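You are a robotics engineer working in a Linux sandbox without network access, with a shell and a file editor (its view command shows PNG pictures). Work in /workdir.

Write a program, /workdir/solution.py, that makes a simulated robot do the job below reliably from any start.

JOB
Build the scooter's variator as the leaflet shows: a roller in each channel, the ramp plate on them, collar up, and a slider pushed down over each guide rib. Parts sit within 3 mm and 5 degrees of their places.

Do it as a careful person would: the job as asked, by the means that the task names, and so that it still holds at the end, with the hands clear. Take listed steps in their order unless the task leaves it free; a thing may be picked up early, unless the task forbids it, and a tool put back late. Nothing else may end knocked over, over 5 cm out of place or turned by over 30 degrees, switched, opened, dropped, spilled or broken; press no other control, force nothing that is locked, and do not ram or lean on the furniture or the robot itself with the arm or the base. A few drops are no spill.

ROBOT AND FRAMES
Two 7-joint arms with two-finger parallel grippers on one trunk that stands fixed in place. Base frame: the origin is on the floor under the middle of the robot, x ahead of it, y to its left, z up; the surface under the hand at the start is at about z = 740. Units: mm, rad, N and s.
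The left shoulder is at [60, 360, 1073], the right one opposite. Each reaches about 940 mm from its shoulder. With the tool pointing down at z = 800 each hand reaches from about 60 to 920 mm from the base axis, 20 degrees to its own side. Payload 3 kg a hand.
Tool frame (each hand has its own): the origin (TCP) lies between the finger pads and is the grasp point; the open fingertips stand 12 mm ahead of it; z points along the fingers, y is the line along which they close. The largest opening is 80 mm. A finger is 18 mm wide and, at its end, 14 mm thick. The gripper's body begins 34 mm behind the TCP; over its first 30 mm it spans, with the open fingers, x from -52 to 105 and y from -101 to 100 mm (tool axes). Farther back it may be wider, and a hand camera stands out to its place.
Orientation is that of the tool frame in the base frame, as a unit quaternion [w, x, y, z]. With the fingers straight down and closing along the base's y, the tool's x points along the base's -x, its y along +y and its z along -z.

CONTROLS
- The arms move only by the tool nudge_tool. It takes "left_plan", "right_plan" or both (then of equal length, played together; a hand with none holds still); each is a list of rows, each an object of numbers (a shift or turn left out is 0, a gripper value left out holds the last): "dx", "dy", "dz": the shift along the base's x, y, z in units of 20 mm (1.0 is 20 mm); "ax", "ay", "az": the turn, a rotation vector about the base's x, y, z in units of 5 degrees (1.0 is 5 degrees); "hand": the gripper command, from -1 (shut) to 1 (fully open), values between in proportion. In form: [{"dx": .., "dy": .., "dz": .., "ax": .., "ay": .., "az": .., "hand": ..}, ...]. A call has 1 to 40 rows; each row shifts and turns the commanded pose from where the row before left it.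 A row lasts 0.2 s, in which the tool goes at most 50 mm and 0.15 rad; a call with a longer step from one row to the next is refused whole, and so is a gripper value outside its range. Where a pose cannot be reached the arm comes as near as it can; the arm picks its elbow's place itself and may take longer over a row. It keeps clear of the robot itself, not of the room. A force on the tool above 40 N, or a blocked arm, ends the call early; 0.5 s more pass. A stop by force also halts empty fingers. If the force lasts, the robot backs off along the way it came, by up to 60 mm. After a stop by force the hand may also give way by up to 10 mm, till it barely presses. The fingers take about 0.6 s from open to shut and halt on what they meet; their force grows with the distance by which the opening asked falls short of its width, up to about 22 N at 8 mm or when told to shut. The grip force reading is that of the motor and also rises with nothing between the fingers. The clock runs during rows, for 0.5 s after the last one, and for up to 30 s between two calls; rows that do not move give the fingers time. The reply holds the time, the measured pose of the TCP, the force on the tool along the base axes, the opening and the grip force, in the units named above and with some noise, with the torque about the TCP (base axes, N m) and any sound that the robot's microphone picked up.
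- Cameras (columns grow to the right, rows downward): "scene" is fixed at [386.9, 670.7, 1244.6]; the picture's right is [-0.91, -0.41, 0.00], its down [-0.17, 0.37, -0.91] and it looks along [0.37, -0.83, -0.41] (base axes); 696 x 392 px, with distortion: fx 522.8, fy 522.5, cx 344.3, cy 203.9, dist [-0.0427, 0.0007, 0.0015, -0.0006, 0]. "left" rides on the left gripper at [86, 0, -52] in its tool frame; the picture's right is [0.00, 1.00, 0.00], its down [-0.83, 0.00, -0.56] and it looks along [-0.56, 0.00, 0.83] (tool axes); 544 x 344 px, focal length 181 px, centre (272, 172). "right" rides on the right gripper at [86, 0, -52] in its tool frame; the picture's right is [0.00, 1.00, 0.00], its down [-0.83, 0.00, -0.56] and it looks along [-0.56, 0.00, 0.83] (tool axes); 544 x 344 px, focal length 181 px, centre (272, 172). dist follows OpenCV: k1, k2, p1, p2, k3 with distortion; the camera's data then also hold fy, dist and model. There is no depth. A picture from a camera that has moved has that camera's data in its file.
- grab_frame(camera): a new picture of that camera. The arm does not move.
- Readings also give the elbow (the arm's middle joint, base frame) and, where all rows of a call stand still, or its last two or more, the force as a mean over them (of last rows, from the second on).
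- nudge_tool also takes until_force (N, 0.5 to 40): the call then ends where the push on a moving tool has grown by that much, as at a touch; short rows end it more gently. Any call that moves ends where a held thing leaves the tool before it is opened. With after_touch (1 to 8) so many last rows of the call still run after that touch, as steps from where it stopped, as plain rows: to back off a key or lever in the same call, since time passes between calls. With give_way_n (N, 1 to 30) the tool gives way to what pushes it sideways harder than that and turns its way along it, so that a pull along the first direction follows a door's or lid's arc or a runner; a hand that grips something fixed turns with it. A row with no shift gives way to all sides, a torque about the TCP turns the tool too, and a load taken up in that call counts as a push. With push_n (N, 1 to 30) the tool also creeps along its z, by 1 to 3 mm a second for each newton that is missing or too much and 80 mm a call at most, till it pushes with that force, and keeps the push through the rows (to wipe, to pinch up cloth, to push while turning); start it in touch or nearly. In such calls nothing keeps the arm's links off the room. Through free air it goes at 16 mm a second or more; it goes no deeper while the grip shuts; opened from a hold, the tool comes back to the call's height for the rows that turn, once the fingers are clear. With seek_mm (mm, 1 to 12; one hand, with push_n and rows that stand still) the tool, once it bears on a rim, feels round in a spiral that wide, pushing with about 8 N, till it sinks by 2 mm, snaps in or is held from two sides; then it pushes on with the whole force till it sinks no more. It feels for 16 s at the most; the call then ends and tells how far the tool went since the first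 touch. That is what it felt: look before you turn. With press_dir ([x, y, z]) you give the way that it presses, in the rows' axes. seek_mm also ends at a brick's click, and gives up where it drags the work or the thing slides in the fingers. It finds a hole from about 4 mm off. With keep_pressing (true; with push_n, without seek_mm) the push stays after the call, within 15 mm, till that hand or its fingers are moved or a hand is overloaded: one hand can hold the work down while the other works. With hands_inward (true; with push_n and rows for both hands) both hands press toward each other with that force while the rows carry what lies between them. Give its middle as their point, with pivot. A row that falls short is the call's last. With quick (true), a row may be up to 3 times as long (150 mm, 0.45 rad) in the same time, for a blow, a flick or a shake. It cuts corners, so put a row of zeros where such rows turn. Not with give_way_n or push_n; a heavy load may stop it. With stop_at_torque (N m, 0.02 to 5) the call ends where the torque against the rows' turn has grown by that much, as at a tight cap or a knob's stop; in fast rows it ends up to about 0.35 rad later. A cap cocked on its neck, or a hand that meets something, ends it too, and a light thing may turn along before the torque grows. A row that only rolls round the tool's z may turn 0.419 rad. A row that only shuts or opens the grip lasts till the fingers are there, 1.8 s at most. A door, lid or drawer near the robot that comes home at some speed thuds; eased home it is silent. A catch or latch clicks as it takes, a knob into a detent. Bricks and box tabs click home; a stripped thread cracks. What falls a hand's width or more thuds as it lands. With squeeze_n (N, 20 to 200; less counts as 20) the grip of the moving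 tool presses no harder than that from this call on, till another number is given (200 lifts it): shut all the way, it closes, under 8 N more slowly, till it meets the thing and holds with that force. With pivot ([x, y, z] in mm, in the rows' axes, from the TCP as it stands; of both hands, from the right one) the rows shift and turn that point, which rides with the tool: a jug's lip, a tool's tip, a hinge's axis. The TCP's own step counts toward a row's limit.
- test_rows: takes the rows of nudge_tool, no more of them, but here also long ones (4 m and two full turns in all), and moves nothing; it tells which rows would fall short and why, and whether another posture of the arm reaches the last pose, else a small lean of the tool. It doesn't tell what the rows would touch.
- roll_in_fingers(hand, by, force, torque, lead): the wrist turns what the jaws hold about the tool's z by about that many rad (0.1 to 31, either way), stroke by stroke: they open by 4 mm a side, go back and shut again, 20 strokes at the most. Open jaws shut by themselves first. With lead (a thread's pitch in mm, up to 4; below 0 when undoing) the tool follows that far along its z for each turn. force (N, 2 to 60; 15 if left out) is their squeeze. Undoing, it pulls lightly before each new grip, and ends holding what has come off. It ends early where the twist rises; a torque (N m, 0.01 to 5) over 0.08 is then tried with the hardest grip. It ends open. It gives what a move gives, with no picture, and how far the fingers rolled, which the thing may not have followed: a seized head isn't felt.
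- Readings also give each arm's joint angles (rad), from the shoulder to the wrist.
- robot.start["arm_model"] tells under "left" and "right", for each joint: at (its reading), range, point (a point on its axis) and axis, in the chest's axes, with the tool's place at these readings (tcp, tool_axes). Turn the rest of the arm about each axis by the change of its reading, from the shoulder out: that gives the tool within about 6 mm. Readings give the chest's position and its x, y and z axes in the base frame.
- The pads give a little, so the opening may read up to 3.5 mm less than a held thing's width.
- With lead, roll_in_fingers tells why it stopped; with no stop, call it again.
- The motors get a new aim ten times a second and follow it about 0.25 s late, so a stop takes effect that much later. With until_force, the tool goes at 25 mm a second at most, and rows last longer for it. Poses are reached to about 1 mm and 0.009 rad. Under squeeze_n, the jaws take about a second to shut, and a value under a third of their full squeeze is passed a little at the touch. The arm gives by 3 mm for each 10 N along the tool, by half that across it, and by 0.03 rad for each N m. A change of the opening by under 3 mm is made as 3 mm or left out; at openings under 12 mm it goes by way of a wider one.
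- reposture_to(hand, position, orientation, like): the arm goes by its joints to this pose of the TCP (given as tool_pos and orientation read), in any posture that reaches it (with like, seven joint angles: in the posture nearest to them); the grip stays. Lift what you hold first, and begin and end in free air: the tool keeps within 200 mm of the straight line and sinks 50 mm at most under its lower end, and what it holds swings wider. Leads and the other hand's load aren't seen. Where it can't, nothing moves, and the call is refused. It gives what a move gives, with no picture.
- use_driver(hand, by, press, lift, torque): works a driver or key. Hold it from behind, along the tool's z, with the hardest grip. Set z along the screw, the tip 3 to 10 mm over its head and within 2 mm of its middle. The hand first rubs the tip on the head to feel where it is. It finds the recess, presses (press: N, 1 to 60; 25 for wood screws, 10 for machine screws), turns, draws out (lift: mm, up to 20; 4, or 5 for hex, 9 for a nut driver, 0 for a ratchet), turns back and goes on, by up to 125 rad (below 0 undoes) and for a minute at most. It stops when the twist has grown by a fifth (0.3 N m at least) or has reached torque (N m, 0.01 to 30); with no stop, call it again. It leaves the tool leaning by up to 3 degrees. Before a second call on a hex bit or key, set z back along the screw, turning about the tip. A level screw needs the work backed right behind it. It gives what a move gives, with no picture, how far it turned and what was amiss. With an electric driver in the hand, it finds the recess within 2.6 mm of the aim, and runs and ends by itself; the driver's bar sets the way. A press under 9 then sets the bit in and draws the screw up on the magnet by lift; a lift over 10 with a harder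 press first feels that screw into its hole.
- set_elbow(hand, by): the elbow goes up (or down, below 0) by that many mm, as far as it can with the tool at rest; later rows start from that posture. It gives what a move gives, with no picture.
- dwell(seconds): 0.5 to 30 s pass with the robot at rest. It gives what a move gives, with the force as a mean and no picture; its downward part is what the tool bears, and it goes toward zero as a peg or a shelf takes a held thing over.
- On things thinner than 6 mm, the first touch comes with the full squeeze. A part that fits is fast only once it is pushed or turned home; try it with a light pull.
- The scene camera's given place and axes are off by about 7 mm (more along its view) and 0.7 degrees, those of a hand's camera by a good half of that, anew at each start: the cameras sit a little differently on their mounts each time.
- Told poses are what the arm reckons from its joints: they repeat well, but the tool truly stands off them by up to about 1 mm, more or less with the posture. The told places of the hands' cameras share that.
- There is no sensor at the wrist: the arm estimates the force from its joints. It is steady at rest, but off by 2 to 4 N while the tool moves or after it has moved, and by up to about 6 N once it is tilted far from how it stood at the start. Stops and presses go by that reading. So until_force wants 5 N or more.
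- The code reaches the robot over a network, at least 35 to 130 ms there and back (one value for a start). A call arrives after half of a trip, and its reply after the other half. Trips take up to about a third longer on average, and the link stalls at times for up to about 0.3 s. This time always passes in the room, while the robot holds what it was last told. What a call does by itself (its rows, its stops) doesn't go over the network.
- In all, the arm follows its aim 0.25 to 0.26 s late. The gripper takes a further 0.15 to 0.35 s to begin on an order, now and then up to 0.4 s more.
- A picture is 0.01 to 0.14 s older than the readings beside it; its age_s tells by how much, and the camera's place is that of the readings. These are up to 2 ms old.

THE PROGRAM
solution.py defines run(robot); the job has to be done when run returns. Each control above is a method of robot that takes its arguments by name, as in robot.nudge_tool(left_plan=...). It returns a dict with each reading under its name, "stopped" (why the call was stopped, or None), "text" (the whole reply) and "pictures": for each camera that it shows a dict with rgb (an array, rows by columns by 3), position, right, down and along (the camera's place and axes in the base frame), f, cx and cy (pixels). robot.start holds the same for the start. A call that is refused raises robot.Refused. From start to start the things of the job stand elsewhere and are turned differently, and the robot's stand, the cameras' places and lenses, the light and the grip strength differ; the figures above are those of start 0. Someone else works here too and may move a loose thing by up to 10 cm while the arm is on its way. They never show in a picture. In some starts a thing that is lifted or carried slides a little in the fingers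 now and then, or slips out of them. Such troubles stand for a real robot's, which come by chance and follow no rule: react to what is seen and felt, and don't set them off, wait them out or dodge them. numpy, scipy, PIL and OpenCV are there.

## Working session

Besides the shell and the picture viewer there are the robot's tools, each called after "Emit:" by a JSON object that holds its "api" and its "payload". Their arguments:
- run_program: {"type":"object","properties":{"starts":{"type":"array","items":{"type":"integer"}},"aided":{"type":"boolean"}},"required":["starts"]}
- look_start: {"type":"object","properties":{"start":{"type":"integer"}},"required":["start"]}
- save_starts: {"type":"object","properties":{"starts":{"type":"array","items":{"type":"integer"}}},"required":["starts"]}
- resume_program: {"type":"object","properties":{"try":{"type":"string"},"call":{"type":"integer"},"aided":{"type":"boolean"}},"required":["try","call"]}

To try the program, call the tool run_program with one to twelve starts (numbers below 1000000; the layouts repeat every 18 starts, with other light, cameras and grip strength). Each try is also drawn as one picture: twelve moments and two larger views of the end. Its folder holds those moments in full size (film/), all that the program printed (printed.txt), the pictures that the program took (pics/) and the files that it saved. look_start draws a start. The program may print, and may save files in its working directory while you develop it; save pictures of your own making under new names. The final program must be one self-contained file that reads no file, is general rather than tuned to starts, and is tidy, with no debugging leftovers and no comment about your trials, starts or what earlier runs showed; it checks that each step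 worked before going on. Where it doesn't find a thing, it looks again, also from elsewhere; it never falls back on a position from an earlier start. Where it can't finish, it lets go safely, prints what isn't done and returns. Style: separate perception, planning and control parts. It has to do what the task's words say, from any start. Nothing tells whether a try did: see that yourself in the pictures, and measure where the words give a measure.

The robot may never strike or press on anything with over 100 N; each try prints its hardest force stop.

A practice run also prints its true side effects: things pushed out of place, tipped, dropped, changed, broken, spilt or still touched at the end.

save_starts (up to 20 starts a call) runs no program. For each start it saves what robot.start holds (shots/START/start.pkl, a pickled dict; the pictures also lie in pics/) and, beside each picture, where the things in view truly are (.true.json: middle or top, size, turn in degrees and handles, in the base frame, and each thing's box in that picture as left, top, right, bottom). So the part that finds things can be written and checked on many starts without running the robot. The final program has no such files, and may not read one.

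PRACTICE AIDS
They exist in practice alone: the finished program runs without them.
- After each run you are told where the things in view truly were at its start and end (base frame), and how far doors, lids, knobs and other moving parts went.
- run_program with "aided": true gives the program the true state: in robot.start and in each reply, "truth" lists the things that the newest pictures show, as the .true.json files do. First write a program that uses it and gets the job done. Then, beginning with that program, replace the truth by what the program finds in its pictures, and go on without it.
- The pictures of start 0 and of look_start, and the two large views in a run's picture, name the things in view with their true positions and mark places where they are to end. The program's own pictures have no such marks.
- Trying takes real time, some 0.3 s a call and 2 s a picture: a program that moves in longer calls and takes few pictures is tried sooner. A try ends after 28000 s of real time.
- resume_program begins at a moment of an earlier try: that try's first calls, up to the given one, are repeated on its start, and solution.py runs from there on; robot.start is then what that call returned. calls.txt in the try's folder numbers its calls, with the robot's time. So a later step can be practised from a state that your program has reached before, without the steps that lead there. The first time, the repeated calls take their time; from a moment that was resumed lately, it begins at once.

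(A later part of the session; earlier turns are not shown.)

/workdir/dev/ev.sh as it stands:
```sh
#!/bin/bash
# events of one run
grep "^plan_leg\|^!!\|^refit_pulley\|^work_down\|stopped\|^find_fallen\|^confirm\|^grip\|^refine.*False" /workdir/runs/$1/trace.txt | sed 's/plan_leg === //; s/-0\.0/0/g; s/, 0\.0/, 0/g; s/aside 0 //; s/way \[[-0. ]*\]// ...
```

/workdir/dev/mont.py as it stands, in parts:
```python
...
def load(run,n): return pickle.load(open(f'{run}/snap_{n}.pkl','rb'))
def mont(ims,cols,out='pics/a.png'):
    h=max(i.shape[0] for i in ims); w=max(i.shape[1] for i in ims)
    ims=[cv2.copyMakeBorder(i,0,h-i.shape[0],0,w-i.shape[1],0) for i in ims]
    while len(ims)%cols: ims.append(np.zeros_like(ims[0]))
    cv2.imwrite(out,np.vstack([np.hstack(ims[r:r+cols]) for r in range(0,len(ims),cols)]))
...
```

```bash
cd /workdir; cat runs/033_start106/pics/005_left.json; echo; cat dev/mont.py; python - <<'E'
import json,glob,numpy as np
for f in sorted(glob.glob('runs/033_start106/pics/*.json')):
    n=int(f.split('/')[-1][:3])
    if n<235: continue
    j=json.load(open(f)); print(f.split('/')[-1],np.round(j['position']),np.round(j['along'],2))
E
bash dev/ev.sh 034_start106
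```

```text
{"position": [599.6, 149.8, 1061.0], "right": [-0.0024, 1.0, -0.0007], "down": [0.9443, 0.0025, 0.3291], "along": [0.3291, 0.0002, -0.9443], "f": 180.7, "cx": 272.0, "cy": 172.0, "age_s": 0.027}
import sys,pickle,cv2,numpy as np
def load(run,n): return pickle.load(open(f'{run}/snap_{n}.pkl','rb'))
def mont(ims,cols,out='pics/a.png'):
    h=max(i.shape[0] for i in ims); w=max(i.shape[1] for i in ims)
    ims=[cv2.copyMakeBorder(i,0,h-i.shape[0],0,w-i.shape[1],0) for i in ims]
    while len(ims)%cols: ims.append(np.zeros_like(ims[0]))
    cv2.imwrite(out,np.vstack([np.hstack(ims[r:r+cols]) for r in range(0,len(ims),cols)]))
def crop(p,box,s,gamma=1.0,label=None):
    im=p['rgb'][:,:,::-1]
    if box is not None: im=im[box[1]:box[3],box[0]:box[2]]
    im=(255*(im/255.)**gamma).astype(np.uint8)
    im=cv2.resize(im,None,fx=s,fy=s,interpolation=cv2.INTER_CUBIC)
    if label: cv2.putText(im,label,(5,20),0,0.7,(0,255,255),2)
    return im
if __name__=='__main__':
    run=sys.argv[1]; s=float(sys.argv[2]); cols=int(sys.argv[3])
    mont([crop(load(run,n),None,s,0.8,n) for n in sys.argv[4:]],cols)
235_left.json [674. 102. 902.] [ 0.49 -0.28 -0.82]
239_left.json [769.  76. 915.] [-0.01 -0.02 -1.  ]
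243_left.json [769.  20. 914.] [ 0.09  0.32 -0.94]
247_right.json [ 772. -202.  850.] [ 0.22  0.61 -0.76]
255_right.json [689.   3. 913.] [ 0.56  0.33 -0.76]
265_right.json [690.   3. 897.] [ 0.56  0.33 -0.76]
269_right.json [769.  23. 914.] [-0.16 -0.   -0.99]
273_right.json [769.  78. 915.] [-0.16 -0.   -0.99]
277_right.json [ 792. -286.  853.] [ 0.2   0.52 -0.83]
284_right.json [816.  49. 910.] [-0.56 -0.   -0.83]
295_right.json [816.  52. 905.] [-0.56 -0.01 -0.83]
301_left.json [677. -94. 853.] [-0.5   0.25 -0.83]
305_left.json [770.  77. 914.] [-0.14  0.08 -0.99]
309_left.json [770.  22. 914.] [-0.14 -0.08 -0.99]
312_left.json [609. 120. 950.] [ 0.24  0.   -0.97]
316_left.json [609. 308. 949.] [ 0.24 -0.   -0.97]
319_left.json [806. 309. 950.] [-0.16 -0.   -0.99]
322_left.json [804. 118. 950.] [-0.16 -0.   -0.99]
326_right.json [608. -70. 950.] [ 0.24 -0.   -0.97]
330_right.json [804. -70. 950.] [-0.16 -0.   -0.99]
334_right.json [662. -94. 839.] [-0.56 -0.   -0.83]
337_right.json [ 662. -165.  838.] [-0.57 -0.   -0.82]
340_right.json [631. -89. 842.] [-0.56 -0.   -0.83]
343_right.json [630. -20. 841.] [-0.56  0.   -0.83]
350_left.json [ 647. -126.  894.] [ 0.17  0.07 -0.98]
364_left.json [584. -26. 840.] [ 0.56  0.   -0.83]
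367_left.json [584.  44. 842.] [ 0.56 -0.01 -0.83]
370_left.json [530.   9. 854.] [ 0.56 -0.   -0.83]
378_left.json [829. 158. 910.] [-0.27 -0.5  -0.82]
388_left.json [830. 156. 907.] [-0.28 -0.49 -0.83]
392_left.json [517. -59. 861.] [ 0.43 -0.05 -0.9 ]
397_left.json [768.  76. 915.] [ 0.   -0.01 -1.  ]
400_left.json [768.  20. 915.] [ 0.09  0.31 -0.95]
403_left.json [649. 169. 950.] [ 0.25 -0.   -0.97]
406_left.json [846. 169. 950.] [-0.16 -0.   -0.99]
411_right.json [ 648. -210.  949.] [ 0.25 -0.   -0.97]
414_right.json [648. -20. 950.] [ 0.25 -0.   -0.97]
417_right.json [845. -20. 950.] [-0.16 -0.   -0.99]
420_right.json [ 844. -210.  949.] [-0.16  0.   -0.99]
423_right.json [623. -95. 843.] [-0.56 -0.   -0.83]
426_right.json [623. -25. 842.] [-0.56 -0.   -0.83]
432_left.json [684. -61. 827.] [-0.72  0.04 -0.69]
440_left.json [769.  78. 914.] [-0.32 -0.09 -0.94]
443_left.json [769.  20. 914.] [-0.13 -0.07 -0.99]
446_left.json [633.  50. 950.] [ 0.25 -0.   -0.97]
450_left.json [633. 239. 949.] [ 0.25 -0.   -0.97]
453_left.json [830. 239. 950.] [-0.16 -0.   -0.99]
456_left.json [831.  48. 950.] [-0.16 -0.   -0.99]
460_right.json [ 633. -140.  950.] [ 0.24  0.   -0.97]
463_right.json [ 830. -140.  950.] [-0.16 -0.   -0.99]
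466_right.json [621. -92. 838.] [-0.56  0.   -0.83]
469_right.json [621. -20. 838.] [-0.56 -0.   -0.83]
475_left.json [520. -50. 863.] [ 0.38  0.   -0.93]
480_left.json [768.  76. 914.] [-0.   -0.01 -1.  ]
483_left.json [768.  21. 915.] [ 0.09  0.31 -0.95]
486_left.json [609. 119. 950.] [ 0.24  0.   -0.97]
489_left.json [608. 309. 950.] [ 0.25 -0.   -0.97]
492_left.json [806. 310. 950.] [-0.16 -0.   -0.99]
495_left.json [805. 119. 949.] [-0.16 -0.   -0.99]
500_right.json [608. -70. 949.] [ 0.24 -0.   -0.97]
503_right.json [805. -69. 949.] [-0.16 -0.01 -0.99]
506_right.json [621. -83. 840.] [-0.56 -0.   -0.83]
509_right.json [622. -14. 840.] [-0.56 -0.   -0.83]
515_left.json [520. -58. 865.] [ 0.38  0.02 -0.93]
520_left.json [768.  76. 914.] [ 0.   -0.01 -1.  ]
523_left.json [769.  21. 914.] [ 0.08  0.31 -0.95]
526_left.json [649. 169. 950.] [ 0.25 -0.01 -0.97]
529_left.json [845. 169. 950.] [-0.16 -0.   -0.99]
533_right.json [ 648. -209.  950.] [ 0.25 -0.   -0.97]
536_right.json [648. -20. 950.] [ 0.24 -0.   -0.97]
540_right.json [844. -20. 949.] [-0.16 -0.01 -0.99]
543_right.json [ 845. -210.  949.] [-0.16  0.   -0.99]
546_right.json [623. -90. 843.] [-0.57 -0.01 -0.82]
549_right.json [622. -20. 842.] [-0.56  0.   -0.83]
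554_left.json [511. -61. 853.] [ 0.5  -0.   -0.87]
560_left.json [769.  75. 915.] [-0.   -0.01 -1.  ]
563_left.json [769.  21. 915.] [ 0.08  0.32 -0.95]
566_left.json [634.  49. 950.] [ 0.24 -0.   -0.97]
569_left.json [634. 239. 950.] [ 0.24  0.   -0.97]
572_left.json [830. 238. 950.] [-0.16  0.01 -0.99]
575_left.json [830.  49. 950.] [-0.16 -0.   -0.99]
580_right.json [ 633. -140.  949.] [ 0.25  0.   -0.97]
583_right.json [ 830. -140.  949.] [-0.16 -0.   -0.99]
586_right.json [622. -96. 841.] [-0.56  0.   -0.83]
590_right.json [621. -25. 840.] [-0.56  0.   -0.83]
595_left.json [512. -59. 853.] [ 0.5   0.02 -0.87]
600_left.json [768.  76. 914.] [-0.   -0.01 -1.  ]
603_left.json [769.  20. 915.] [ 0.08  0.32 -0.95]
606_left.json [609. 120. 950.] [ 0.25 -0.01 -0.97]
609_left.json [608. 308. 949.] [ 0.25  0.   -0.97]
613_left.json [805. 308. 950.] [-0.15  0.   -0.99]
616_left.json [805. 120. 950.] [-0.16 -0.   -0.99]
620_right.json [607. -71. 950.] [ 0.24  0.   -0.97]
623_right.json [804. -70. 950.] [-0.16 -0.   -0.99]
626_right.json [623. -93. 842.] [-0.56  0.   -0.83]
629_right.json [622. -22. 841.] [-0.56 -0.01 -0.83]
635_left.json [510. -53. 852.] [ 0.49  0.01 -0.87]
640_left.json [769.  76. 914.] [-0.01 -0.02 -1.  ]
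643_left.json [768.  21. 914.] [ 0.09  0.32 -0.94]
646_left.json [648. 168. 950.] [ 0.25  0.01 -0.97]
649_left.json [846. 169. 950.] [-0.16  0.   -0.99]
654_right.json [ 649. -210.  949.] [ 0.25 -0.   -0.97]
657_right.json [648. -20. 949.] [ 0.25  0.   -0.97]
660_right.json [845. -21. 949.] [-0.16  0.   -0.99]
663_right.json [ 844. -209.  950.] [-0.16 -0.   -0.99]
666_right.json [620. -85. 838.] [-0.56 -0.   -0.83]
670_right.json [621. -16. 838.] [-0.56  0.   -0.83]
675_left.json [512. -57. 854.] [ 0.5  -0.   -0.87]
roller left w14 from ([719.2, 199.0, 767.9], [91.9, 0, 0]) seat 4 cost 7.1 lean -0->10 target [793.  35. 804.]  (3.2s)
confirm True ([718.4, 198.9, 768.2], [88.3, 0, 0]) sup 0.76 
grip found ([718.4, 198.9, 768.2], [88.3, 0, 0]) held ([-3.7, 0, 12.4], [0.0, 0, 180.0]) plan [-3.5, 0, 13.0] 
refit_pulley True ([769.1, 48.9, 754.2], [60.0, 0, 0]) sup 0.67 
roller left w14 from ([798.7, 143.9, 768.4], [90.3, 0, 0]) seat 5 cost 9.6 lean -0->-0 target [793.  63. 805.]  (2.7s)
confirm True ([798.5, 143.9, 768.3], [88.6, 0, 0]) sup 0.77 
grip found ([798.5, 143.9, 768.3], [88.6, 0, 0]) held ([5.5, 0, 15.6], [0.0, 0, 180.0]) plan [5.0, 0, 15.0] 
refit_pulley True ([768.9, 48.8, 754.5], [61.8, 0, 0]) sup 0.69 
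roller left w14 from ([718.7, 254.1, 768.4], [90.1, 0, 0]) seat 3 cost 9.4 lean -0->-0 target [770.  21. 805.]  (2.2s)
confirm True ([718.6, 253.8, 768.6], [90.1, 0, 0]) sup 0.73 
grip found ([718.6, 253.8, 768.6], [90.1, 0, 0]) held ([-4.5, 0, 14.6], [180.0, 0, 180.0]) plan [-5.0, 0, 15.0] 
refit_pulley True ([768.9, 48.5, 754.3], [61.9, 0, 0]) sup 0.64 (1.5s)
roller left w14 from ([718.6, 144.4, 768.3], [90.0, 0, 0]) seat 0 cost 9.2 lean 0->0 target [768.  76. 805.]  (1.7s)
confirm True ([718.3, 143.9, 768.3], [89.8, 0, 0]) sup 0.84 
grip found ([718.3, 143.9, 768.3], [89.8, 0, 0]) held ([5.4, 0, 15.1], [0.0, 0, 180.0]) plan [5.0, 0, 15.0] 
refit_pulley True ([769.0, 48.5, 754.6], [61.9, 0, 0]) sup 0.69 
roller left w14 from ([798.8, 254.2, 768.2], [89.5, 0, 0]) seat 1 cost 9.2 lean 0->0 target [745.  62. 805.]  
confirm True ([798.7, 253.5, 768.2], [89.9, 0, 0]) sup 0.85 
grip found ([798.7, 253.5, 768.2], [89.9, 0, 0]) held ([4.4, 0, 15.5], [0.0, 0, 180.0]) plan [5.0, 0, 15.0] 
refit_pulley True ([769.2, 48.5, 754.4], [61.9, 0, 0]) sup 0.75 (1.5s)
roller left w14 from ([798.8, 199.0, 768.2], [89.9, 0, 0]) seat 2 cost 9.2 lean 0->-0 target [746.  34. 805.]  
confirm True ([798.3, 198.6, 768.2], [90.2, 0, 0]) sup 0.90 
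grip found ([798.3, 198.6, 768.2], [90.2, 0, 0]) held ([-4.2, 0, 14.6], [180.0, 0, 180.0]) plan [-5.0, 0, 15.0] 
refit_pulley True ([768.7, 48.7, 754.6], [61.9, 0, 0]) sup 0.62 (1.5s)
refit_pulley True ([767.6, 49.1, 754.5], [62.1, 0, 0]) sup 0.72 (2.9s)
refit_pulley True ([767.7, 49.2, 754.4], [62.1, 0, 0]) sup 0.76 (2.9s)
plate right w28 from ([803.6, -115.7, 763.8], [99.9, 0, 0]) seat 0 cost 6.0 lean 6->6 target [768.  49. 807.]  
confirm True ([802.9, -115.1, 763.5], [99.8, 0, 0]) sup 0.70 
grip found ([802.9, -115.1, 763.5], [99.8, 0, 0]) held ([1.4, 0, 18.0], [30.1, 5.2, -177.0]) plan [1.0, 0, 17.9] 
refit_pulley True ([768.1, 49.6, 754.2], [61.9, 0, 0]) sup 0.56 (1.5s)
  #230 t404.2 r n13 d[0.0, 0, -8.0]  {'until_force': 6} -> [768.0, 49.1, 824.2] F[-0.9, -1.2, 0.8] gap 27.5 23.0 j3 0.2 stopped in row 12 (right hand):  
work_down True [ 0.3 -0.1 -0.7] 
refit_pulley True ([768.3, 49.5, 754.0], [62.0, 0, 0]) sup 0.61 (2.9s)
slider right w17 from ([824.4, -207.4, 762.7], [69.0, 0, 0]) seat 1 cost 5.6 lean 0->-0 target [730.  48. 810.]  
confirm True ([823.6, -207.4, 762.8], [69.0, 0, 0]) sup 0.79 
grip found ([823.6, -207.4, 762.8], [69.0, 0, 0]) held ([0.7, 0, 13.4], [180.0, 0, 180.0]) plan [0, 0, 13.0] 
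refit_pulley True ([768.1, 49.4, 753.6], [62.0, 0, 0]) sup 0.54 (1.7s)
work_down True [ 0.4 -0.1  0.1] 
slider left w17 from ([598.9, -55.1, 762.8], [-27.1, 0, 0]) seat 0 cost 5.2 lean -0->0 target [786.  83. 810.]  
confirm True ([597.8, -55.1, 762.9], [-27.3, 0, 0]) sup 0.70 
grip found ([597.8, -55.1, 762.9], [-27.3, 0, 0]) held ([0.3, 0, 13.2], [0.0, 0, 180.0]) plan [0, 0, 13.0] 
refit_pulley True ([768.3, 48.9, 754.7], [61.8, 0, 0]) sup 0.76 (1.6s)
work_down True [ 0.2 -0.6 -0.3] 
slider left w14 aside 30 from ([868.1, 40.6, 762.8], [-125.9, 0, 0]) seat None cost 9.4 lean 31->31 target [669.   9. 762.]  (8.4s)
confirm True ([867.1, 41.6, 763.0], [-125.7, 0, 0]) sup 0.64 
grip found ([867.1, 41.6, 763.0], [-125.7, 0, 0]) held ([2.8, 0.8, 18.5], [-82.3, -7.5, 148.7]) plan [2.0, 0.8, 17.8] 
  #297 t545.0 l n7 d[0.0, 0, 15.0]  {'until_force': 7} -> [878.7, 72.5, 777.3] F[-0.9, 1.9, 5.2] gap 7.8 23.0 j3 0.1 stopped in row 2 (left hand):  
!! assemble the slider is stuck
refit_pulley True ([768.0, 49.4, 753.8], [60.8, 0, 0]) sup 0.72 (3.5s)
slider left w20 aside -10 from ([887.8, 67.8, 760.2], [-127.6, 90.0, 0]) seat None cost 8.1 lean -32->-32 target [669.   9. 760.]  (10.2s)
confirm True ([887.7, 67.7, 760.3], [-126.0, 90.0, 0]) sup 0.73 
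grip found ([887.7, 67.7, 760.3], [-126.0, 90.0, 0]) held ([-4.1, -0.7, 9.1], [180.0, -58.5, 109.6]) plan [-3.9, -0.7, 9.4] 
slider left w17 from ([669.1, 8.6, 760.7], [-107.4, 90.0, 0]) seat None cost 21.2 lean -45->45 target [616.   9. 762.]  (6.1s)
confirm True ([668.8, 8.2, 760.7], [-106.1, 90.0, 0]) sup 0.76 
grip found ([668.8, 8.2, 760.7], [-106.1, 90.0, 0]) held ([-1.2, 0, 11.0], [180.0, -45.0, 180.0]) plan [-1.0, 0, 11.8] 
slider left w17 from ([615.7, 9.3, 762.9], [0.2, 0, 0]) seat 2 cost 6.1 lean 8->8 target [788.  17. 810.]  
confirm True ([615.2, 9.4, 762.9], [0.0, 0, 0]) sup 0.70 
grip found ([615.2, 9.4, 762.9], [0.0, 0, 0]) held ([1.1, 0, 14.5], [180.0, -7.5, 180.0]) plan [0.6, 0, 14.2] 
refit_pulley True ([768.4, 49.1, 754.4], [60.8, 0, 0]) sup 0.70 (1.7s)
work_down True [ 0.   0.1 -0.8] 
refit_pulley True ([768.3, 49.2, 753.7], [61.4, 0, 0]) sup 0.69 (3.5s)
```

```bash
cd /workdir; python - <<'E'
import cv2,sys
sys.path.insert(0,'dev')
from mont import mont
ims=[]
for n in ['301_left','334_right','340_right','350_left','364_left','370_left','392_left','423_right','432_left','466_right','475_left','515_left']:
    im=cv2.imread(f'runs/033_start106/pics/{n}.png'); cv2.putText(im,n,(5,20),0,0.7,(0,255,255),2); ims.append(im)
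mont(ims,3)
E
```

```text
(no output)
```

View /workdir/pics/a.png

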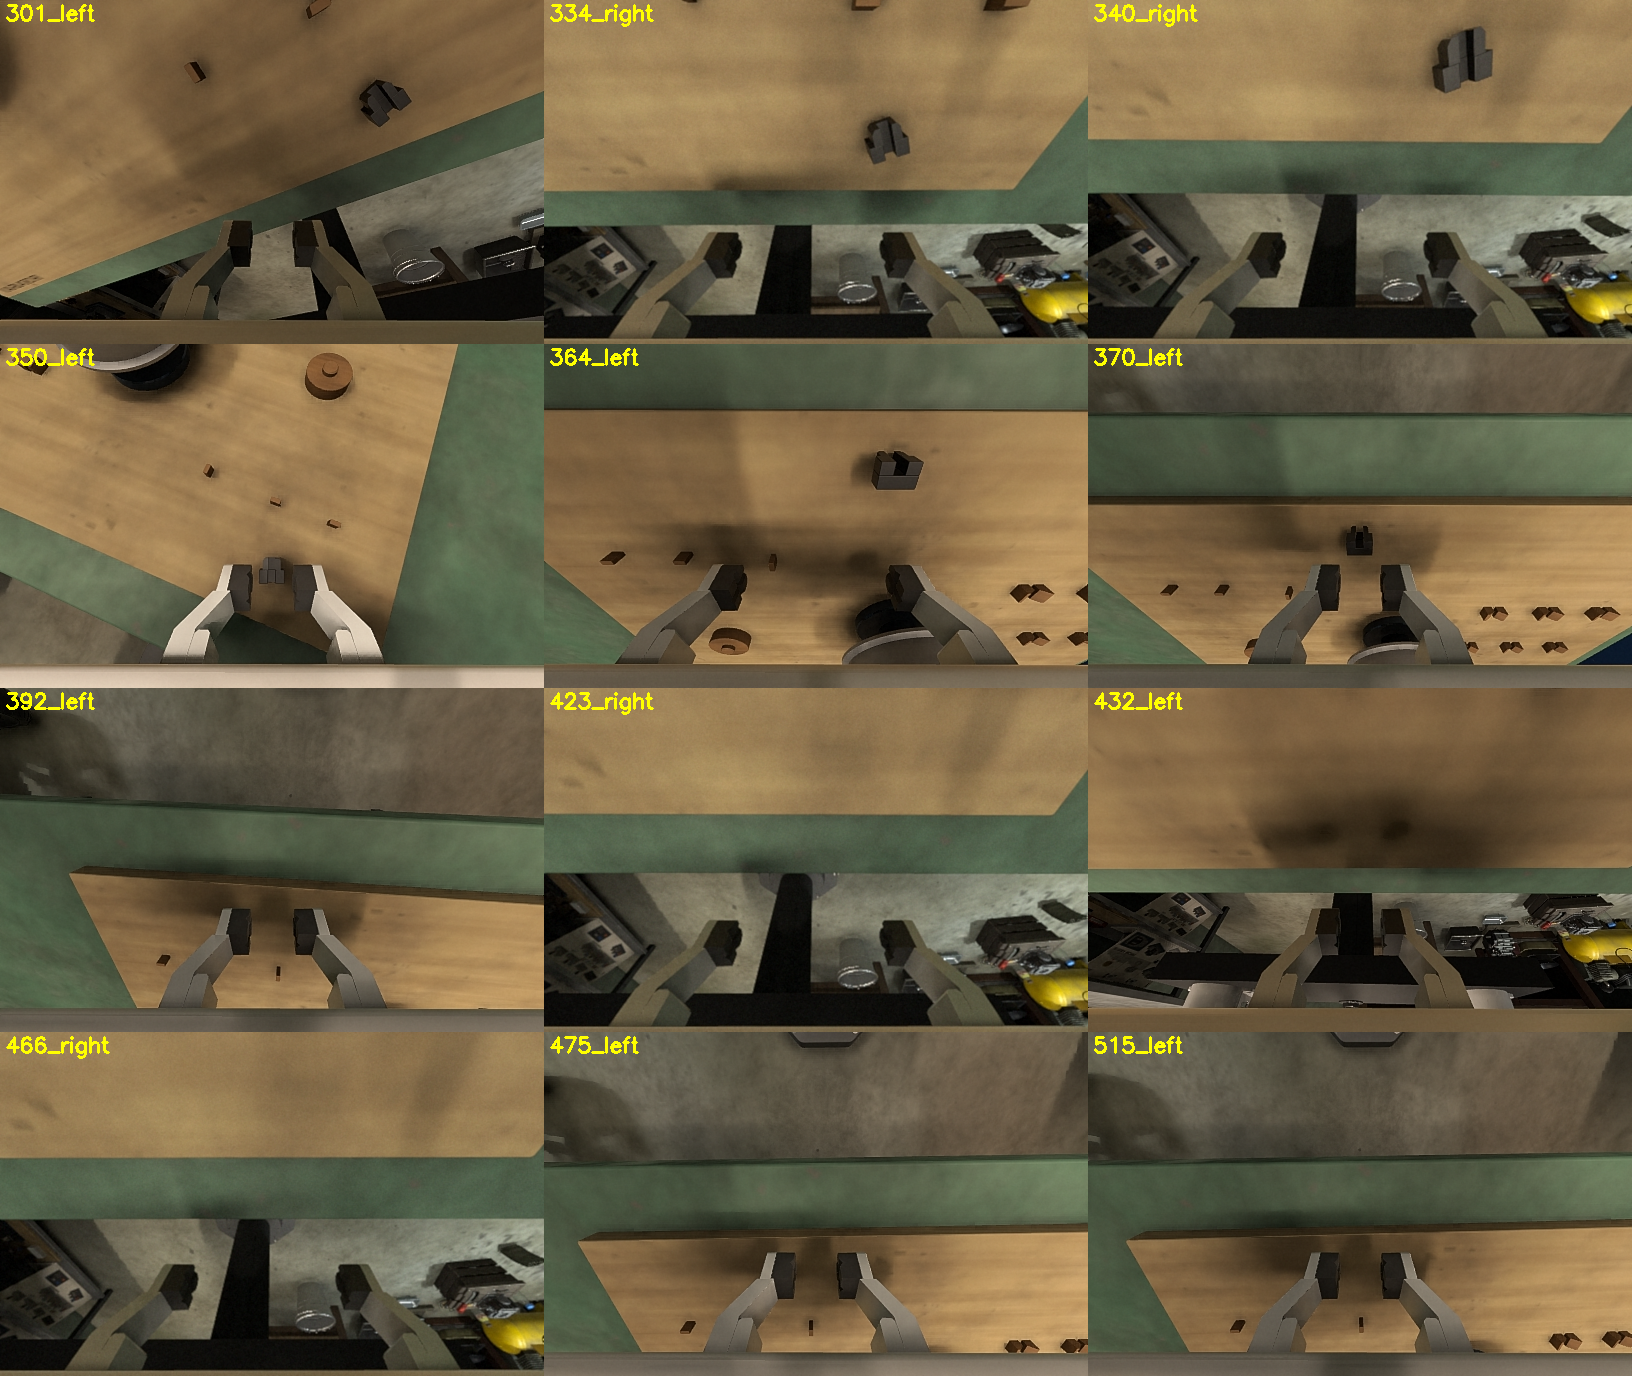

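```bash
cd /workdir; for s in 108 100 101 107; do echo "## $s"; grep "^plan_leg\|^!!\|^work_down\|stopped\|^find_fallen\|^aim_at_seat\|^refine.*False\|^find_loose" runs/034_start$s/trace.txt | sed 's/plan_leg === //; s/-0\.0/0/g; s/, 0\.0/, 0/g; s/aside 0 //; s/way \[[-0. ]*\]//; s/the force on the tool changed by as much as was asked//' | cut -c1-220; done
```

```text
## 108
find_loose [('p', [804, -215, 764], 0), ('r', [719, 45, 768], 0), ('r', [719, 100, 768], 0), ('r', [719, 155, 768], 0), ('r', [799, 155, 768], 0), ('r', [799, 100, 768], 0), ('r', [799, 45, 769], 0), ('s', [762, 84, 763]
refine slider False ([620.3, -4.5, 762.6], [-110.9, 0, 0]) (2.6s)
find_fallen slider [] 
find_loose [('p', [804, -215, 764], 1), ('r', [799, 155, 769], 1), ('r', [799, 100, 769], 1), ('r', [799, 45, 768], 1), ('r', [719, 155, 769], 1), ('r', [718, 45, 769], 1), ('r', [719, 100, 769], 1), ('s', [859, -117, 76
roller left w14 from ([799.2, 44.8, 768.3], [90.4, 0, 0]) seat 4 cost 9.7 lean 10->15 target [792. -64. 805.]  (3.0s)
aim_at_seat in hand ([-4.9, 0.1, 15.0], [0.8, 0, -0.7]) vs [-4.2, 0, 14.0] sup 0.51 (1.6s)
roller right w14 from ([719.1, 154.7, 768.6], [90.1, 0, 0]) seat 3 cost 11.6 lean 25->0 target [769. -78. 805.]  (2.5s)
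aim_at_seat in hand ([5.0, 0.1, 15.9], [0.8, 0, 1.1]) vs [4.8, 0, 15.3] sup 0.65 
roller right w14 from ([719.2, 99.7, 768.8], [90.8, 0, 0]) seat 5 cost 10.7 lean 5->0 target [793. -36. 805.]  (2.1s)
aim_at_seat in hand ([-6.1, -0.2, 16.2], [-1.0, 0, 0.2]) vs [-4.4, 0, 14.9] sup 0.85 (1.6s)
roller left w14 from ([799.2, 154.8, 768.7], [90.8, 0, 0]) seat 1 cost 7.9 lean 0->-0 target [745. -36. 804.]  
aim_at_seat in hand ([3.7, 0.1, 14.2], [0.3, 0, 0.8]) vs [4.9, 0, 13.9] sup 0.78 
roller left w14 from ([799.3, 99.9, 769.0], [90.3, 0, 0]) seat 0 cost 11.4 lean 0->10 target [769. -23. 806.]  
aim_at_seat in hand ([8.1, 0, 11.8], [-0.3, 0, 0.1]) vs [6.7, 0, 12.9] sup 0.70 
roller right w14 from ([718.4, 44.7, 768.6], [89.8, 0, 0]) seat 2 cost 9.3 lean -0->0 target [745. -64. 806.]  
aim_at_seat in hand ([1.3, -0.1, 17.1], [-0.4, 0, 0.4]) vs [4.5, 0, 15.4] sup 0.64 (1.6s)
plate right w28 from ([803.6, -214.6, 763.9], [100.0, 0, 0]) seat 0 cost 4.9 lean -0->-0 target [768. -50. 807.]  
  #256 t460.4 r n31 d[-35.2, 164.5, 73.4]   -> [793.2, -165.4, 797.2] F[-0.4, 0.8, -0.7] gap 0.0 26.6 j3 0.2 stopped in row 10 (right hand): the held thing left the tool 
!! aim_at_seat the plate slipped out of the fingers
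!! assemble the plate slipped out of the fingers
find_loose [('p', [797, -183, 763], 0), ('s', [677, 14, 763], 1), ('s', [859, -117, 762], 1), ('s', [762, 84, 763], 1)] (4.9s)
plate right w28 from ([796.6, -183.4, 762.8], [67.9, 9.9, -5.5]) seat 0 cost 5.2 lean -4->6 target [768. -50. 807.]  
aim_at_seat in hand ([0.6, 0, 17.8], [0.0, -0.3, 0]) vs [0.8, 0, 17.6] sup 0.62 (1.6s)
  #307 t574.4 r n13 d[0.0, 0, -8.0]  {'until_force': 6} -> [767.8, -51.3, 824.6] F[-0.5, 2.4, -0.5] gap 27.6 33.9 j3 0.4 stopped in row 11 (right hand):  
work_down True [-0.2 -0.4  0.1] 
slider left w17 from ([676.5, 13.9, 763.4], [-152.3, 0, 0]) seat 1 cost 8.7 lean -15->-15 target [730. -48. 810.]  
aim_at_seat in hand ([2.5, 0, 16.0], [-0.2, 1.5, 0.1]) vs [2.4, 0, 16.3] sup 0.78 (1.9s)
work_down True [ 0.8 -0.6  0.6] 
slider right w17 from ([859.3, -117.0, 762.5], [3.7, 0, 0]) seat 2 cost 8.4 lean -15->-15 target [786. -84. 810.]  
aim_at_seat in hand ([-5.8, -0.1, 13.5], [-0.3, 0.7, -0.1]) vs [-5.3, 0, 12.9] sup 0.65 (1.6s)
  #356 t676.0 r n9 d[0.0, 0, -11.0]  {'until_force': 8} -> [782.5, -84.0, 843.2] F[-0.2, 2.3, 1.1] gap 16.4 33.3 j3 0.4 stopped in row 7 (right hand):  
!! assemble the slider did not go over its rib
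find_loose [('s', [762, 84, 763], 1), ('s', [860, -117, 763], 0)] (3.0s)
slider right w17 from ([860.8, -116.7, 761.9], [4.1, 0, 0]) seat 2 cost 8.4 lean -15->-15 target [786. -83. 810.]  
aim_at_seat in hand ([-5.7, 0, 12.6], [0.8, 1.2, 0.3]) vs [-5.5, 0, 13.4] sup 0.56 (1.8s)
  #415 t804.1 r n9 d[0.0, 0, -11.0]  {'until_force': 8} -> [783.1, -83.5, 842.8] F[-2.2, 2.0, 0.7] gap 16.4 33.8 j3 0.5 stopped in row 8 (right hand):  
!! assemble the slider did not go over its rib
find_loose [('s', [762, 84, 763], 1), ('s', [861, -117, 762], 0)] (3.2s)
slider right w17 from ([859.6, -116.6, 762.3], [3.4, 0, 0]) seat 2 cost 8.4 lean -15->-15 target [786. -83. 810.]  
aim_at_seat in hand ([-4.5, 0, 12.3], [0.4, -1.2, -0.4]) vs [-5.3, 0, 13.1] sup 0.54 (1.7s)
work_down True [-0.3 -0.1 -0.2] 
slider left w12 from ([762.3, 83.7, 763.1], [178.9, 0, 0]) seat None cost 10.2 lean -0->-0 target [616. -10. 762.]  (6.6s)
slider right w17 from ([615.3, -10.6, 763.2], [120.6, 0, 0]) seat 0 cost 6.1 lean 8->8 target [788. -16. 810.]  
aim_at_seat in hand ([0.3, 0.1, 15.3], [0.2, 0.6, -0.4]) vs [0.7, 0, 14.9] sup 0.63 (1.9s)
work_down True [ 0.1 -0.3  0.8] 
## 100
find_loose [('p', [804, -165, 764], 0), ('r', [718, 95, 769], 0), ('r', [799, 150, 769], 0), ('r', [718, 150, 769], 0), ('r', [799, 205, 769], 0), ('r', [799, 95, 769], 0), ('r', [718, 205, 769], 0), ('s', [667, -119, 76
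roller left w14 from ([719.3, 204.4, 768.7], [89.4, 0, 0]) seat 3 cost 8.2 lean -0->5 target [769. -28. 805.]  (2.8s)
aim_at_seat in hand ([-6.3, 0, 14.0], [-0.2, 0, 0.5]) vs [-5.0, 0, 13.4] sup 0.84 (1.7s)
roller left w14 from ([798.4, 149.2, 768.6], [85.0, 0, 0]) seat 4 cost 11.3 lean 0->-10 target [792. -14. 807.]  (2.2s)
aim_at_seat in hand ([4.4, 0, 14.0], [0.3, 0, 0.9]) vs [4.1, 0, 14.1] sup 0.76 
roller left w14 from ([798.8, 204.4, 768.5], [89.3, 0, 0]) seat 5 cost 10.9 lean -0->10 target [792.  13. 807.]  (1.9s)
aim_at_seat in hand ([-3.6, 0, 16.1], [-0.4, 0, 0.5]) vs [-3.0, 0, 15.7] sup 0.80 (1.7s)
roller left w14 from ([719.1, 149.4, 768.7], [91.9, 0, 0]) seat 0 cost 9.5 lean 0->5 target [769.  27. 805.]  
aim_at_seat in hand ([10.3, 0.1, 11.8], [0.3, 0, -0.1]) vs [7.7, 0, 14.2] sup 0.67 (1.6s)
roller left w14 from ([798.8, 94.4, 768.6], [90.9, 0, 0]) seat 2 cost 9.8 lean 0->0 target [745. -15. 805.]  
aim_at_seat in hand ([-5.5, 0, 15.8], [-0.2, 0, -0.1]) vs [-5.0, 0, 15.6] sup 0.83 (1.7s)
roller left w14 from ([718.6, 94.4, 768.7], [89.7, 0, 0]) seat 1 cost 9.2 lean 0->-0 target [745.  13. 805.]  
aim_at_seat in hand ([2.8, -0.1, 16.5], [-0.9, 0, 0.7]) vs [5.3, 0, 15.0] sup 0.79 (1.6s)
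plate right w28 from ([803.8, -165.2, 764.5], [100.1, 0, 0]) seat 0 cost 5.3 lean 6->6 target [769.  -1. 807.]  
aim_at_seat in hand ([1.3, 0.1, 17.4], [0.5, -0.5, 0.1]) vs [1.2, 0, 17.5] sup 0.74 (1.6s)
  #216 t376.6 r n13 d[0.0, 0, -8.0]  {'until_force': 6} -> [768.6, -0.5, 824.6] F[-1.8, -0.4, 2.1] gap 27.6 45.0 j3 0.1 stopped in row 12 (right hand):  
work_down True [ 0.1 -0.5 -0.2] 
slider left w17 from ([764.7, 72.3, 763.6], [-123.7, 0, 0]) seat 2 cost 10.1 lean 15->15 target [788. -33. 811.]  
  #238 t428.0 l n7 d[0.0, 0, 15.0]  {'until_force': 7} -> [768.9, 78.6, 792.6] F[-0.7, 0.5, -3.6] gap 0.0 35.0 j3 0.5 stopped in row 7 (left hand): the held thing left the tool 
!! assemble the slider slipped out of the fingers
find_loose [('s', [887, -46, 763], 1), ('s', [764, 72, 763], 0), ('s', [667, -119, 763], 1)] (5.9s)
slider left w17 from ([764.6, 72.8, 763.3], [-123.7, 0, 0]) seat 2 cost 9.1 lean 15->15 target [788. -34. 811.]  
aim_at_seat in hand ([-2.6, 0, 14.8], [0.2, -1.6, -0.6]) vs [-3.0, 0, 15.8] sup 0.78 (1.8s)
work_down True [ 0.1  0.6 -0.5] 
slider right w17 from ([666.8, -119.0, 763.2], [-171.6, 0, 0]) seat 1 cost 5.0 lean -0->-0 target [730.  -1. 811.]  
aim_at_seat in hand ([0.1, 0.2, 12.9], [1.1, -1.0, 0.7]) vs [0.3, 0, 13.3] sup 0.50 (1.7s)
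work_down True [-0.1 -0.2 -0.6] 
slider right w21 aside 18 from ([886.9, -46.4, 763.4], [-33.2, 0, 0]) seat None cost 6.5 lean -33->-33 target [669.  -0. 763.]  (11.5s)
slider right w17 from ([657.9, 0.8, 760.8], [-159.2, -89.8, 116.9]) seat None cost 20.9 lean -45->45 target [616.  -0. 763.]  (6.6s)
slider left w17 from ([615.8, -0.2, 763.1], [179.5, 0, 0]) seat 0 cost 5.8 lean -0->0 target [788.  33. 811.]  
aim_at_seat in hand ([0.1, -0.4, 14.2], [-0.1, 0.7, -0.5]) vs [0.6, 0, 14.5] sup 0.61 (1.8s)
work_down True [-0.5  0.6 -0.3] 
## 101
find_loose [('p', [804, -215, 763], 0), ('r', [719, 45, 768], 0), ('r', [719, 100, 768], 0), ('r', [799, 100, 768], 0), ('r', [799, 45, 768], 0), ('r', [799, 155, 768], 0), ('r', [719, 155, 768], 0), ('s', [639, -173, 76
roller left w14 from ([798.9, 154.9, 768.2], [91.3, 0, 0]) seat 0 cost 10.1 lean 0->10 target [769. -22. 806.]  (2.9s)
aim_at_seat in hand ([8.0, -0.1, 9.4], [-1.6, 0, 2.0]) vs [6.9, 0, 10.9] sup 0.60 
roller left w14 from ([798.8, 45.1, 768.2], [90.4, 0, 0]) seat 4 cost 9.6 lean 10->15 target [793. -64. 804.]  (2.4s)
aim_at_seat in hand ([-7.1, 0.1, 15.7], [-0.5, 0, 1.0]) vs [-4.2, 0, 14.3] sup 0.77 (1.7s)
roller left w14 from ([798.7, 99.6, 768.2], [89.2, 0, 0]) seat 2 cost 9.5 lean 0->-10 target [745. -64. 805.]  (2.1s)
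aim_at_seat in hand ([-9.4, 0, 13.9], [0.2, 0, -0.3]) vs [-7.1, 0, 12.7] sup 0.64 (1.8s)
roller right w14 from ([718.9, 99.9, 768.4], [89.0, 0, 0]) seat 5 cost 10.6 lean 5->0 target [792. -36. 805.]  (1.7s)
aim_at_seat in hand ([-6.2, -0.1, 17.3], [0, 0, -0.3]) vs [-4.6, 0, 15.9] sup 0.77 (1.7s)
roller left w14 from ([719.1, 155.1, 768.5], [90.4, 0, 0]) seat 1 cost 9.6 lean 0->5 target [745. -36. 804.]  
aim_at_seat in hand ([6.9, -0.1, 12.5], [1.1, -0.1, -3.4]) vs [6.9, 0, 14.3] sup 0.56 
roller right w14 from ([718.8, 44.9, 768.3], [89.2, 0, 0]) seat 3 cost 9.3 lean 0->0 target [769. -78. 805.]  
  #196 t372.7 r n14 d[50.7, -121.4, 56.0]   -> [726.6, 28.4, 835.8] F[1.2, 0.9, 0] gap 0.0 25.4 j3 0.4 stopped in row 5 (right hand): the held thing left the tool 
!! aim_at_seat the roller slipped out of the fingers
!! assemble the roller slipped out of the fingers
find_loose [('p', [804, -215, 763], 1), ('r', [723, 45, 768], 0), ('s', [628, -39, 763], 1), ('s', [639, -173, 763], 1), ('s', [860, -20, 762], 1)] (6.9s)
roller right w14 from ([722.5, 45.1, 768.9], [91.2, 0, 0]) seat 3 cost 9.4 lean 0->0 target [769. -77. 804.]  
aim_at_seat in hand ([2.7, 0.2, 16.2], [1.0, 0, 0.3]) vs [4.7, 0, 14.7] sup 0.65 (1.5s)
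plate right w28 from ([803.6, -215.0, 763.3], [100.1, 0, 0]) seat 0 cost 4.9 lean 0->0 target [768. -50. 806.]  
aim_at_seat in hand ([0.3, 0.1, 17.9], [0.2, -0.2, -0.1]) vs [0.3, 0, 17.8] sup 0.80 (1.6s)
  #272 t535.2 r n13 d[0.0, 0, -8.0]  {'until_force': 6} -> [769.6, -49.8, 824.2] F[1.3, 0.5, -0.1] gap 27.6 32.7 j3 0.3 stopped in row 11 (right hand):  
work_down True [ 0.4  0.  -0.1] 
slider right w17 from ([639.2, -172.9, 763.3], [-101.7, 0, 0]) seat 2 cost 5.1 lean -0->0 target [788. -83. 810.]  
aim_at_seat in hand ([-0.7, 0.2, 12.5], [-0.7, -0.3, 0.6]) vs [-0.2, 0, 12.3] sup 0.58 (1.6s)
work_down True [0.8 0.1 1.1] 
slider right w17 from ([628.0, -39.3, 763.0], [154.8, 0, 0]) seat 1 cost 5.0 lean 0->0 target [731. -49. 809.]  
aim_at_seat in hand ([0.1, 0.2, 12.5], [-0.1, -0.6, 0.7]) vs [0.4, 0, 12.8] sup 0.56 (1.8s)
work_down True [0.5 0.2 0. ] 
slider left w14 aside -31 from ([859.7, -20.1, 761.8], [-96.6, 0, 0]) seat None cost 10.2 lean -24->-24 target [669. -10. 762.]  (9.5s)
!! grip the fingers did not get hold of the slider
!! assemble the fingers did not get hold of the slider
find_loose [('s', [871, 4, 760], 0), ('s', [860, -20, 762], 0)] (3.7s)
refine slider False ([859.8, -20.4, 761.9], [-97.0, 0, 0]) (3.7s)
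slider left w20 aside 2 from ([870.8, 3.9, 760.0], [-106.4, -90.0, 0]) seat None cost 9.7 lean -32->-32 target [669. -10. 760.]  (9.3s)
slider right w17 from ([668.7, -9.5, 760.7], [-98.6, -90.0, 0]) seat None cost 26.5 lean 0->0 target [616. -10. 760.]  (6.4s)
slider left w17 from ([616.1, -9.0, 759.9], [29.2, -90.0, 0]) seat None cost 21.2 lean -45->45 target [616. -10. 762.]  (6.9s)
slider right w17 from ([616.0, -10.1, 763.1], [-179.8, 0, 0]) seat 0 cost 6.1 lean 8->8 target [788. -16. 810.]  
aim_at_seat in hand ([-0.3, 0, 14.6], [0.0, -0.3, 0]) vs [0.0, 0, 14.3] sup 0.65 (2.0s)
work_down True [-0.6 -0.4  0.8] 
## 107
find_loose [('p', [804, -215, 764], 0), ('r', [719, 45, 769], 0), ('r', [718, 155, 769], 0), ('r', [719, 100, 769], 0), ('r', [799, 100, 768], 0), ('r', [799, 155, 768], 0), ('r', [799, 45, 769], 0), ('s', [586, 21, 749]
roller left w14 from ([799.2, 99.6, 768.6], [90.4, 0, 0]) seat 4 cost 8.9 lean 0->15 target [793. -64. 805.]  (2.8s)
aim_at_seat in hand ([-3.9, 0, 14.9], [-0.9, 0, 1.3]) vs [-3.5, 0, 14.8] sup 0.68 (1.6s)
roller right w14 from ([718.6, 154.7, 768.3], [90.2, 0, 0]) seat 3 cost 11.6 lean 25->-0 target [769. -78. 805.]  (2.4s)
aim_at_seat in hand ([2.8, 0.2, 16.2], [1.2, 0, 0.2]) vs [4.7, 0, 15.3] sup 0.82 (1.5s)
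roller left w14 from ([798.5, 44.7, 768.1], [90.1, 0, 0]) seat 1 cost 8.8 lean 10->-0 target [745. -36. 804.]  (2.0s)
aim_at_seat in hand ([4.7, 0.1, 12.9], [-0.8, 0, 1.7]) vs [5.6, 0, 12.9] sup 0.83 (1.7s)
roller right w14 from ([719.0, 99.6, 768.6], [91.4, 0, 0]) seat 5 cost 10.6 lean 5->-0 target [793. -37. 805.]  
aim_at_seat in hand ([-6.5, 0.1, 15.2], [0.2, 0, -0.2]) vs [-5.8, 0, 14.8] sup 0.97 (1.7s)
roller right w14 from ([718.5, 44.7, 768.6], [90.2, 0, 0]) seat 2 cost 9.3 lean -0->-0 target [745. -64. 805.]  
aim_at_seat in hand ([4.8, 0.3, 15.5], [0.9, 0, 0.2]) vs [5.2, 0, 15.1] sup 0.85 (1.6s)
roller left w14 from ([799.2, 154.7, 768.6], [90.1, 0, 0]) seat None cost 14.3 lean 0->0 target [719.  45. 769.]  (7.0s)
roller right w14 from ([718.9, 44.5, 768.4], [90.0, 0, 0]) seat 0 cost 10.0 lean 0->-5 target [769. -22. 805.]  
aim_at_seat in hand ([-7.4, 0, 14.5], [0.1, 0, 0]) vs [-6.5, 0, 14.4] sup 0.97 (1.6s)
plate right w28 from ([803.5, -215.0, 764.3], [100.0, 0, 0]) seat 0 cost 4.9 lean 0->-0 target [769. -50. 807.]  
aim_at_seat in hand ([0.7, 0.1, 17.2], [-0.3, -0.1, 0]) vs [0.4, 0, 17.7] sup 0.68 
work_down True [ 0.2  0.5 -0.2] 
slider right w17 from ([600.5, -78.8, 763.0], [143.0, 0, 0]) seat 1 cost 5.0 lean -0->0 target [731. -50. 811.]  
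aim_at_seat in hand ([1.6, 0.2, 10.9], [-0.1, 0.5, -0.4]) vs [0.1, 0, 12.5] sup 0.55 (1.8s)
work_down True [-0.2 -0.2 -0.5] 
slider left w17 from ([585.8, 21.1, 749.2], [176.5, 0, 90.0]) seat None cost 25.0 lean -0->-0 target [616.  70. 763.]  (6.3s)
slider left w12 from ([638.2, -17.2, 762.7], [66.4, 0, 0]) seat None cost 9.2 lean 0->-0 target [616. -10. 763.]  (5.7s)
slider right w17 from ([615.6, -9.7, 762.8], [-0.2, 0, 0]) seat 2 cost 5.1 lean -0->0 target [788. -83. 810.]  
aim_at_seat in hand ([2.3, 0.2, 11.1], [0.1, -0.7, 0.6]) vs [0.6, 0, 12.8] sup 0.67 (1.9s)
work_down True [-0.1  0.1 -0.4] 
slider right w12 from ([615.1, 70.4, 763.0], [-89.6, 0, 90.0]) seat None cost 20.1 lean 45->-45 target [616. -10. 763.]  (6.4s)
slider right w17 from ([616.1, -9.4, 763.1], [-0.1, 0, 0]) seat 0 cost 6.1 lean 8->7 target [788. -17. 811.]  
aim_at_seat in hand ([0.1, 0.1, 13.3], [0.2, 0.2, -0.1]) vs [0.3, 0, 13.6] sup 0.69 (1.9s)
work_down True [-0.1 -0.7  0.7] 
```

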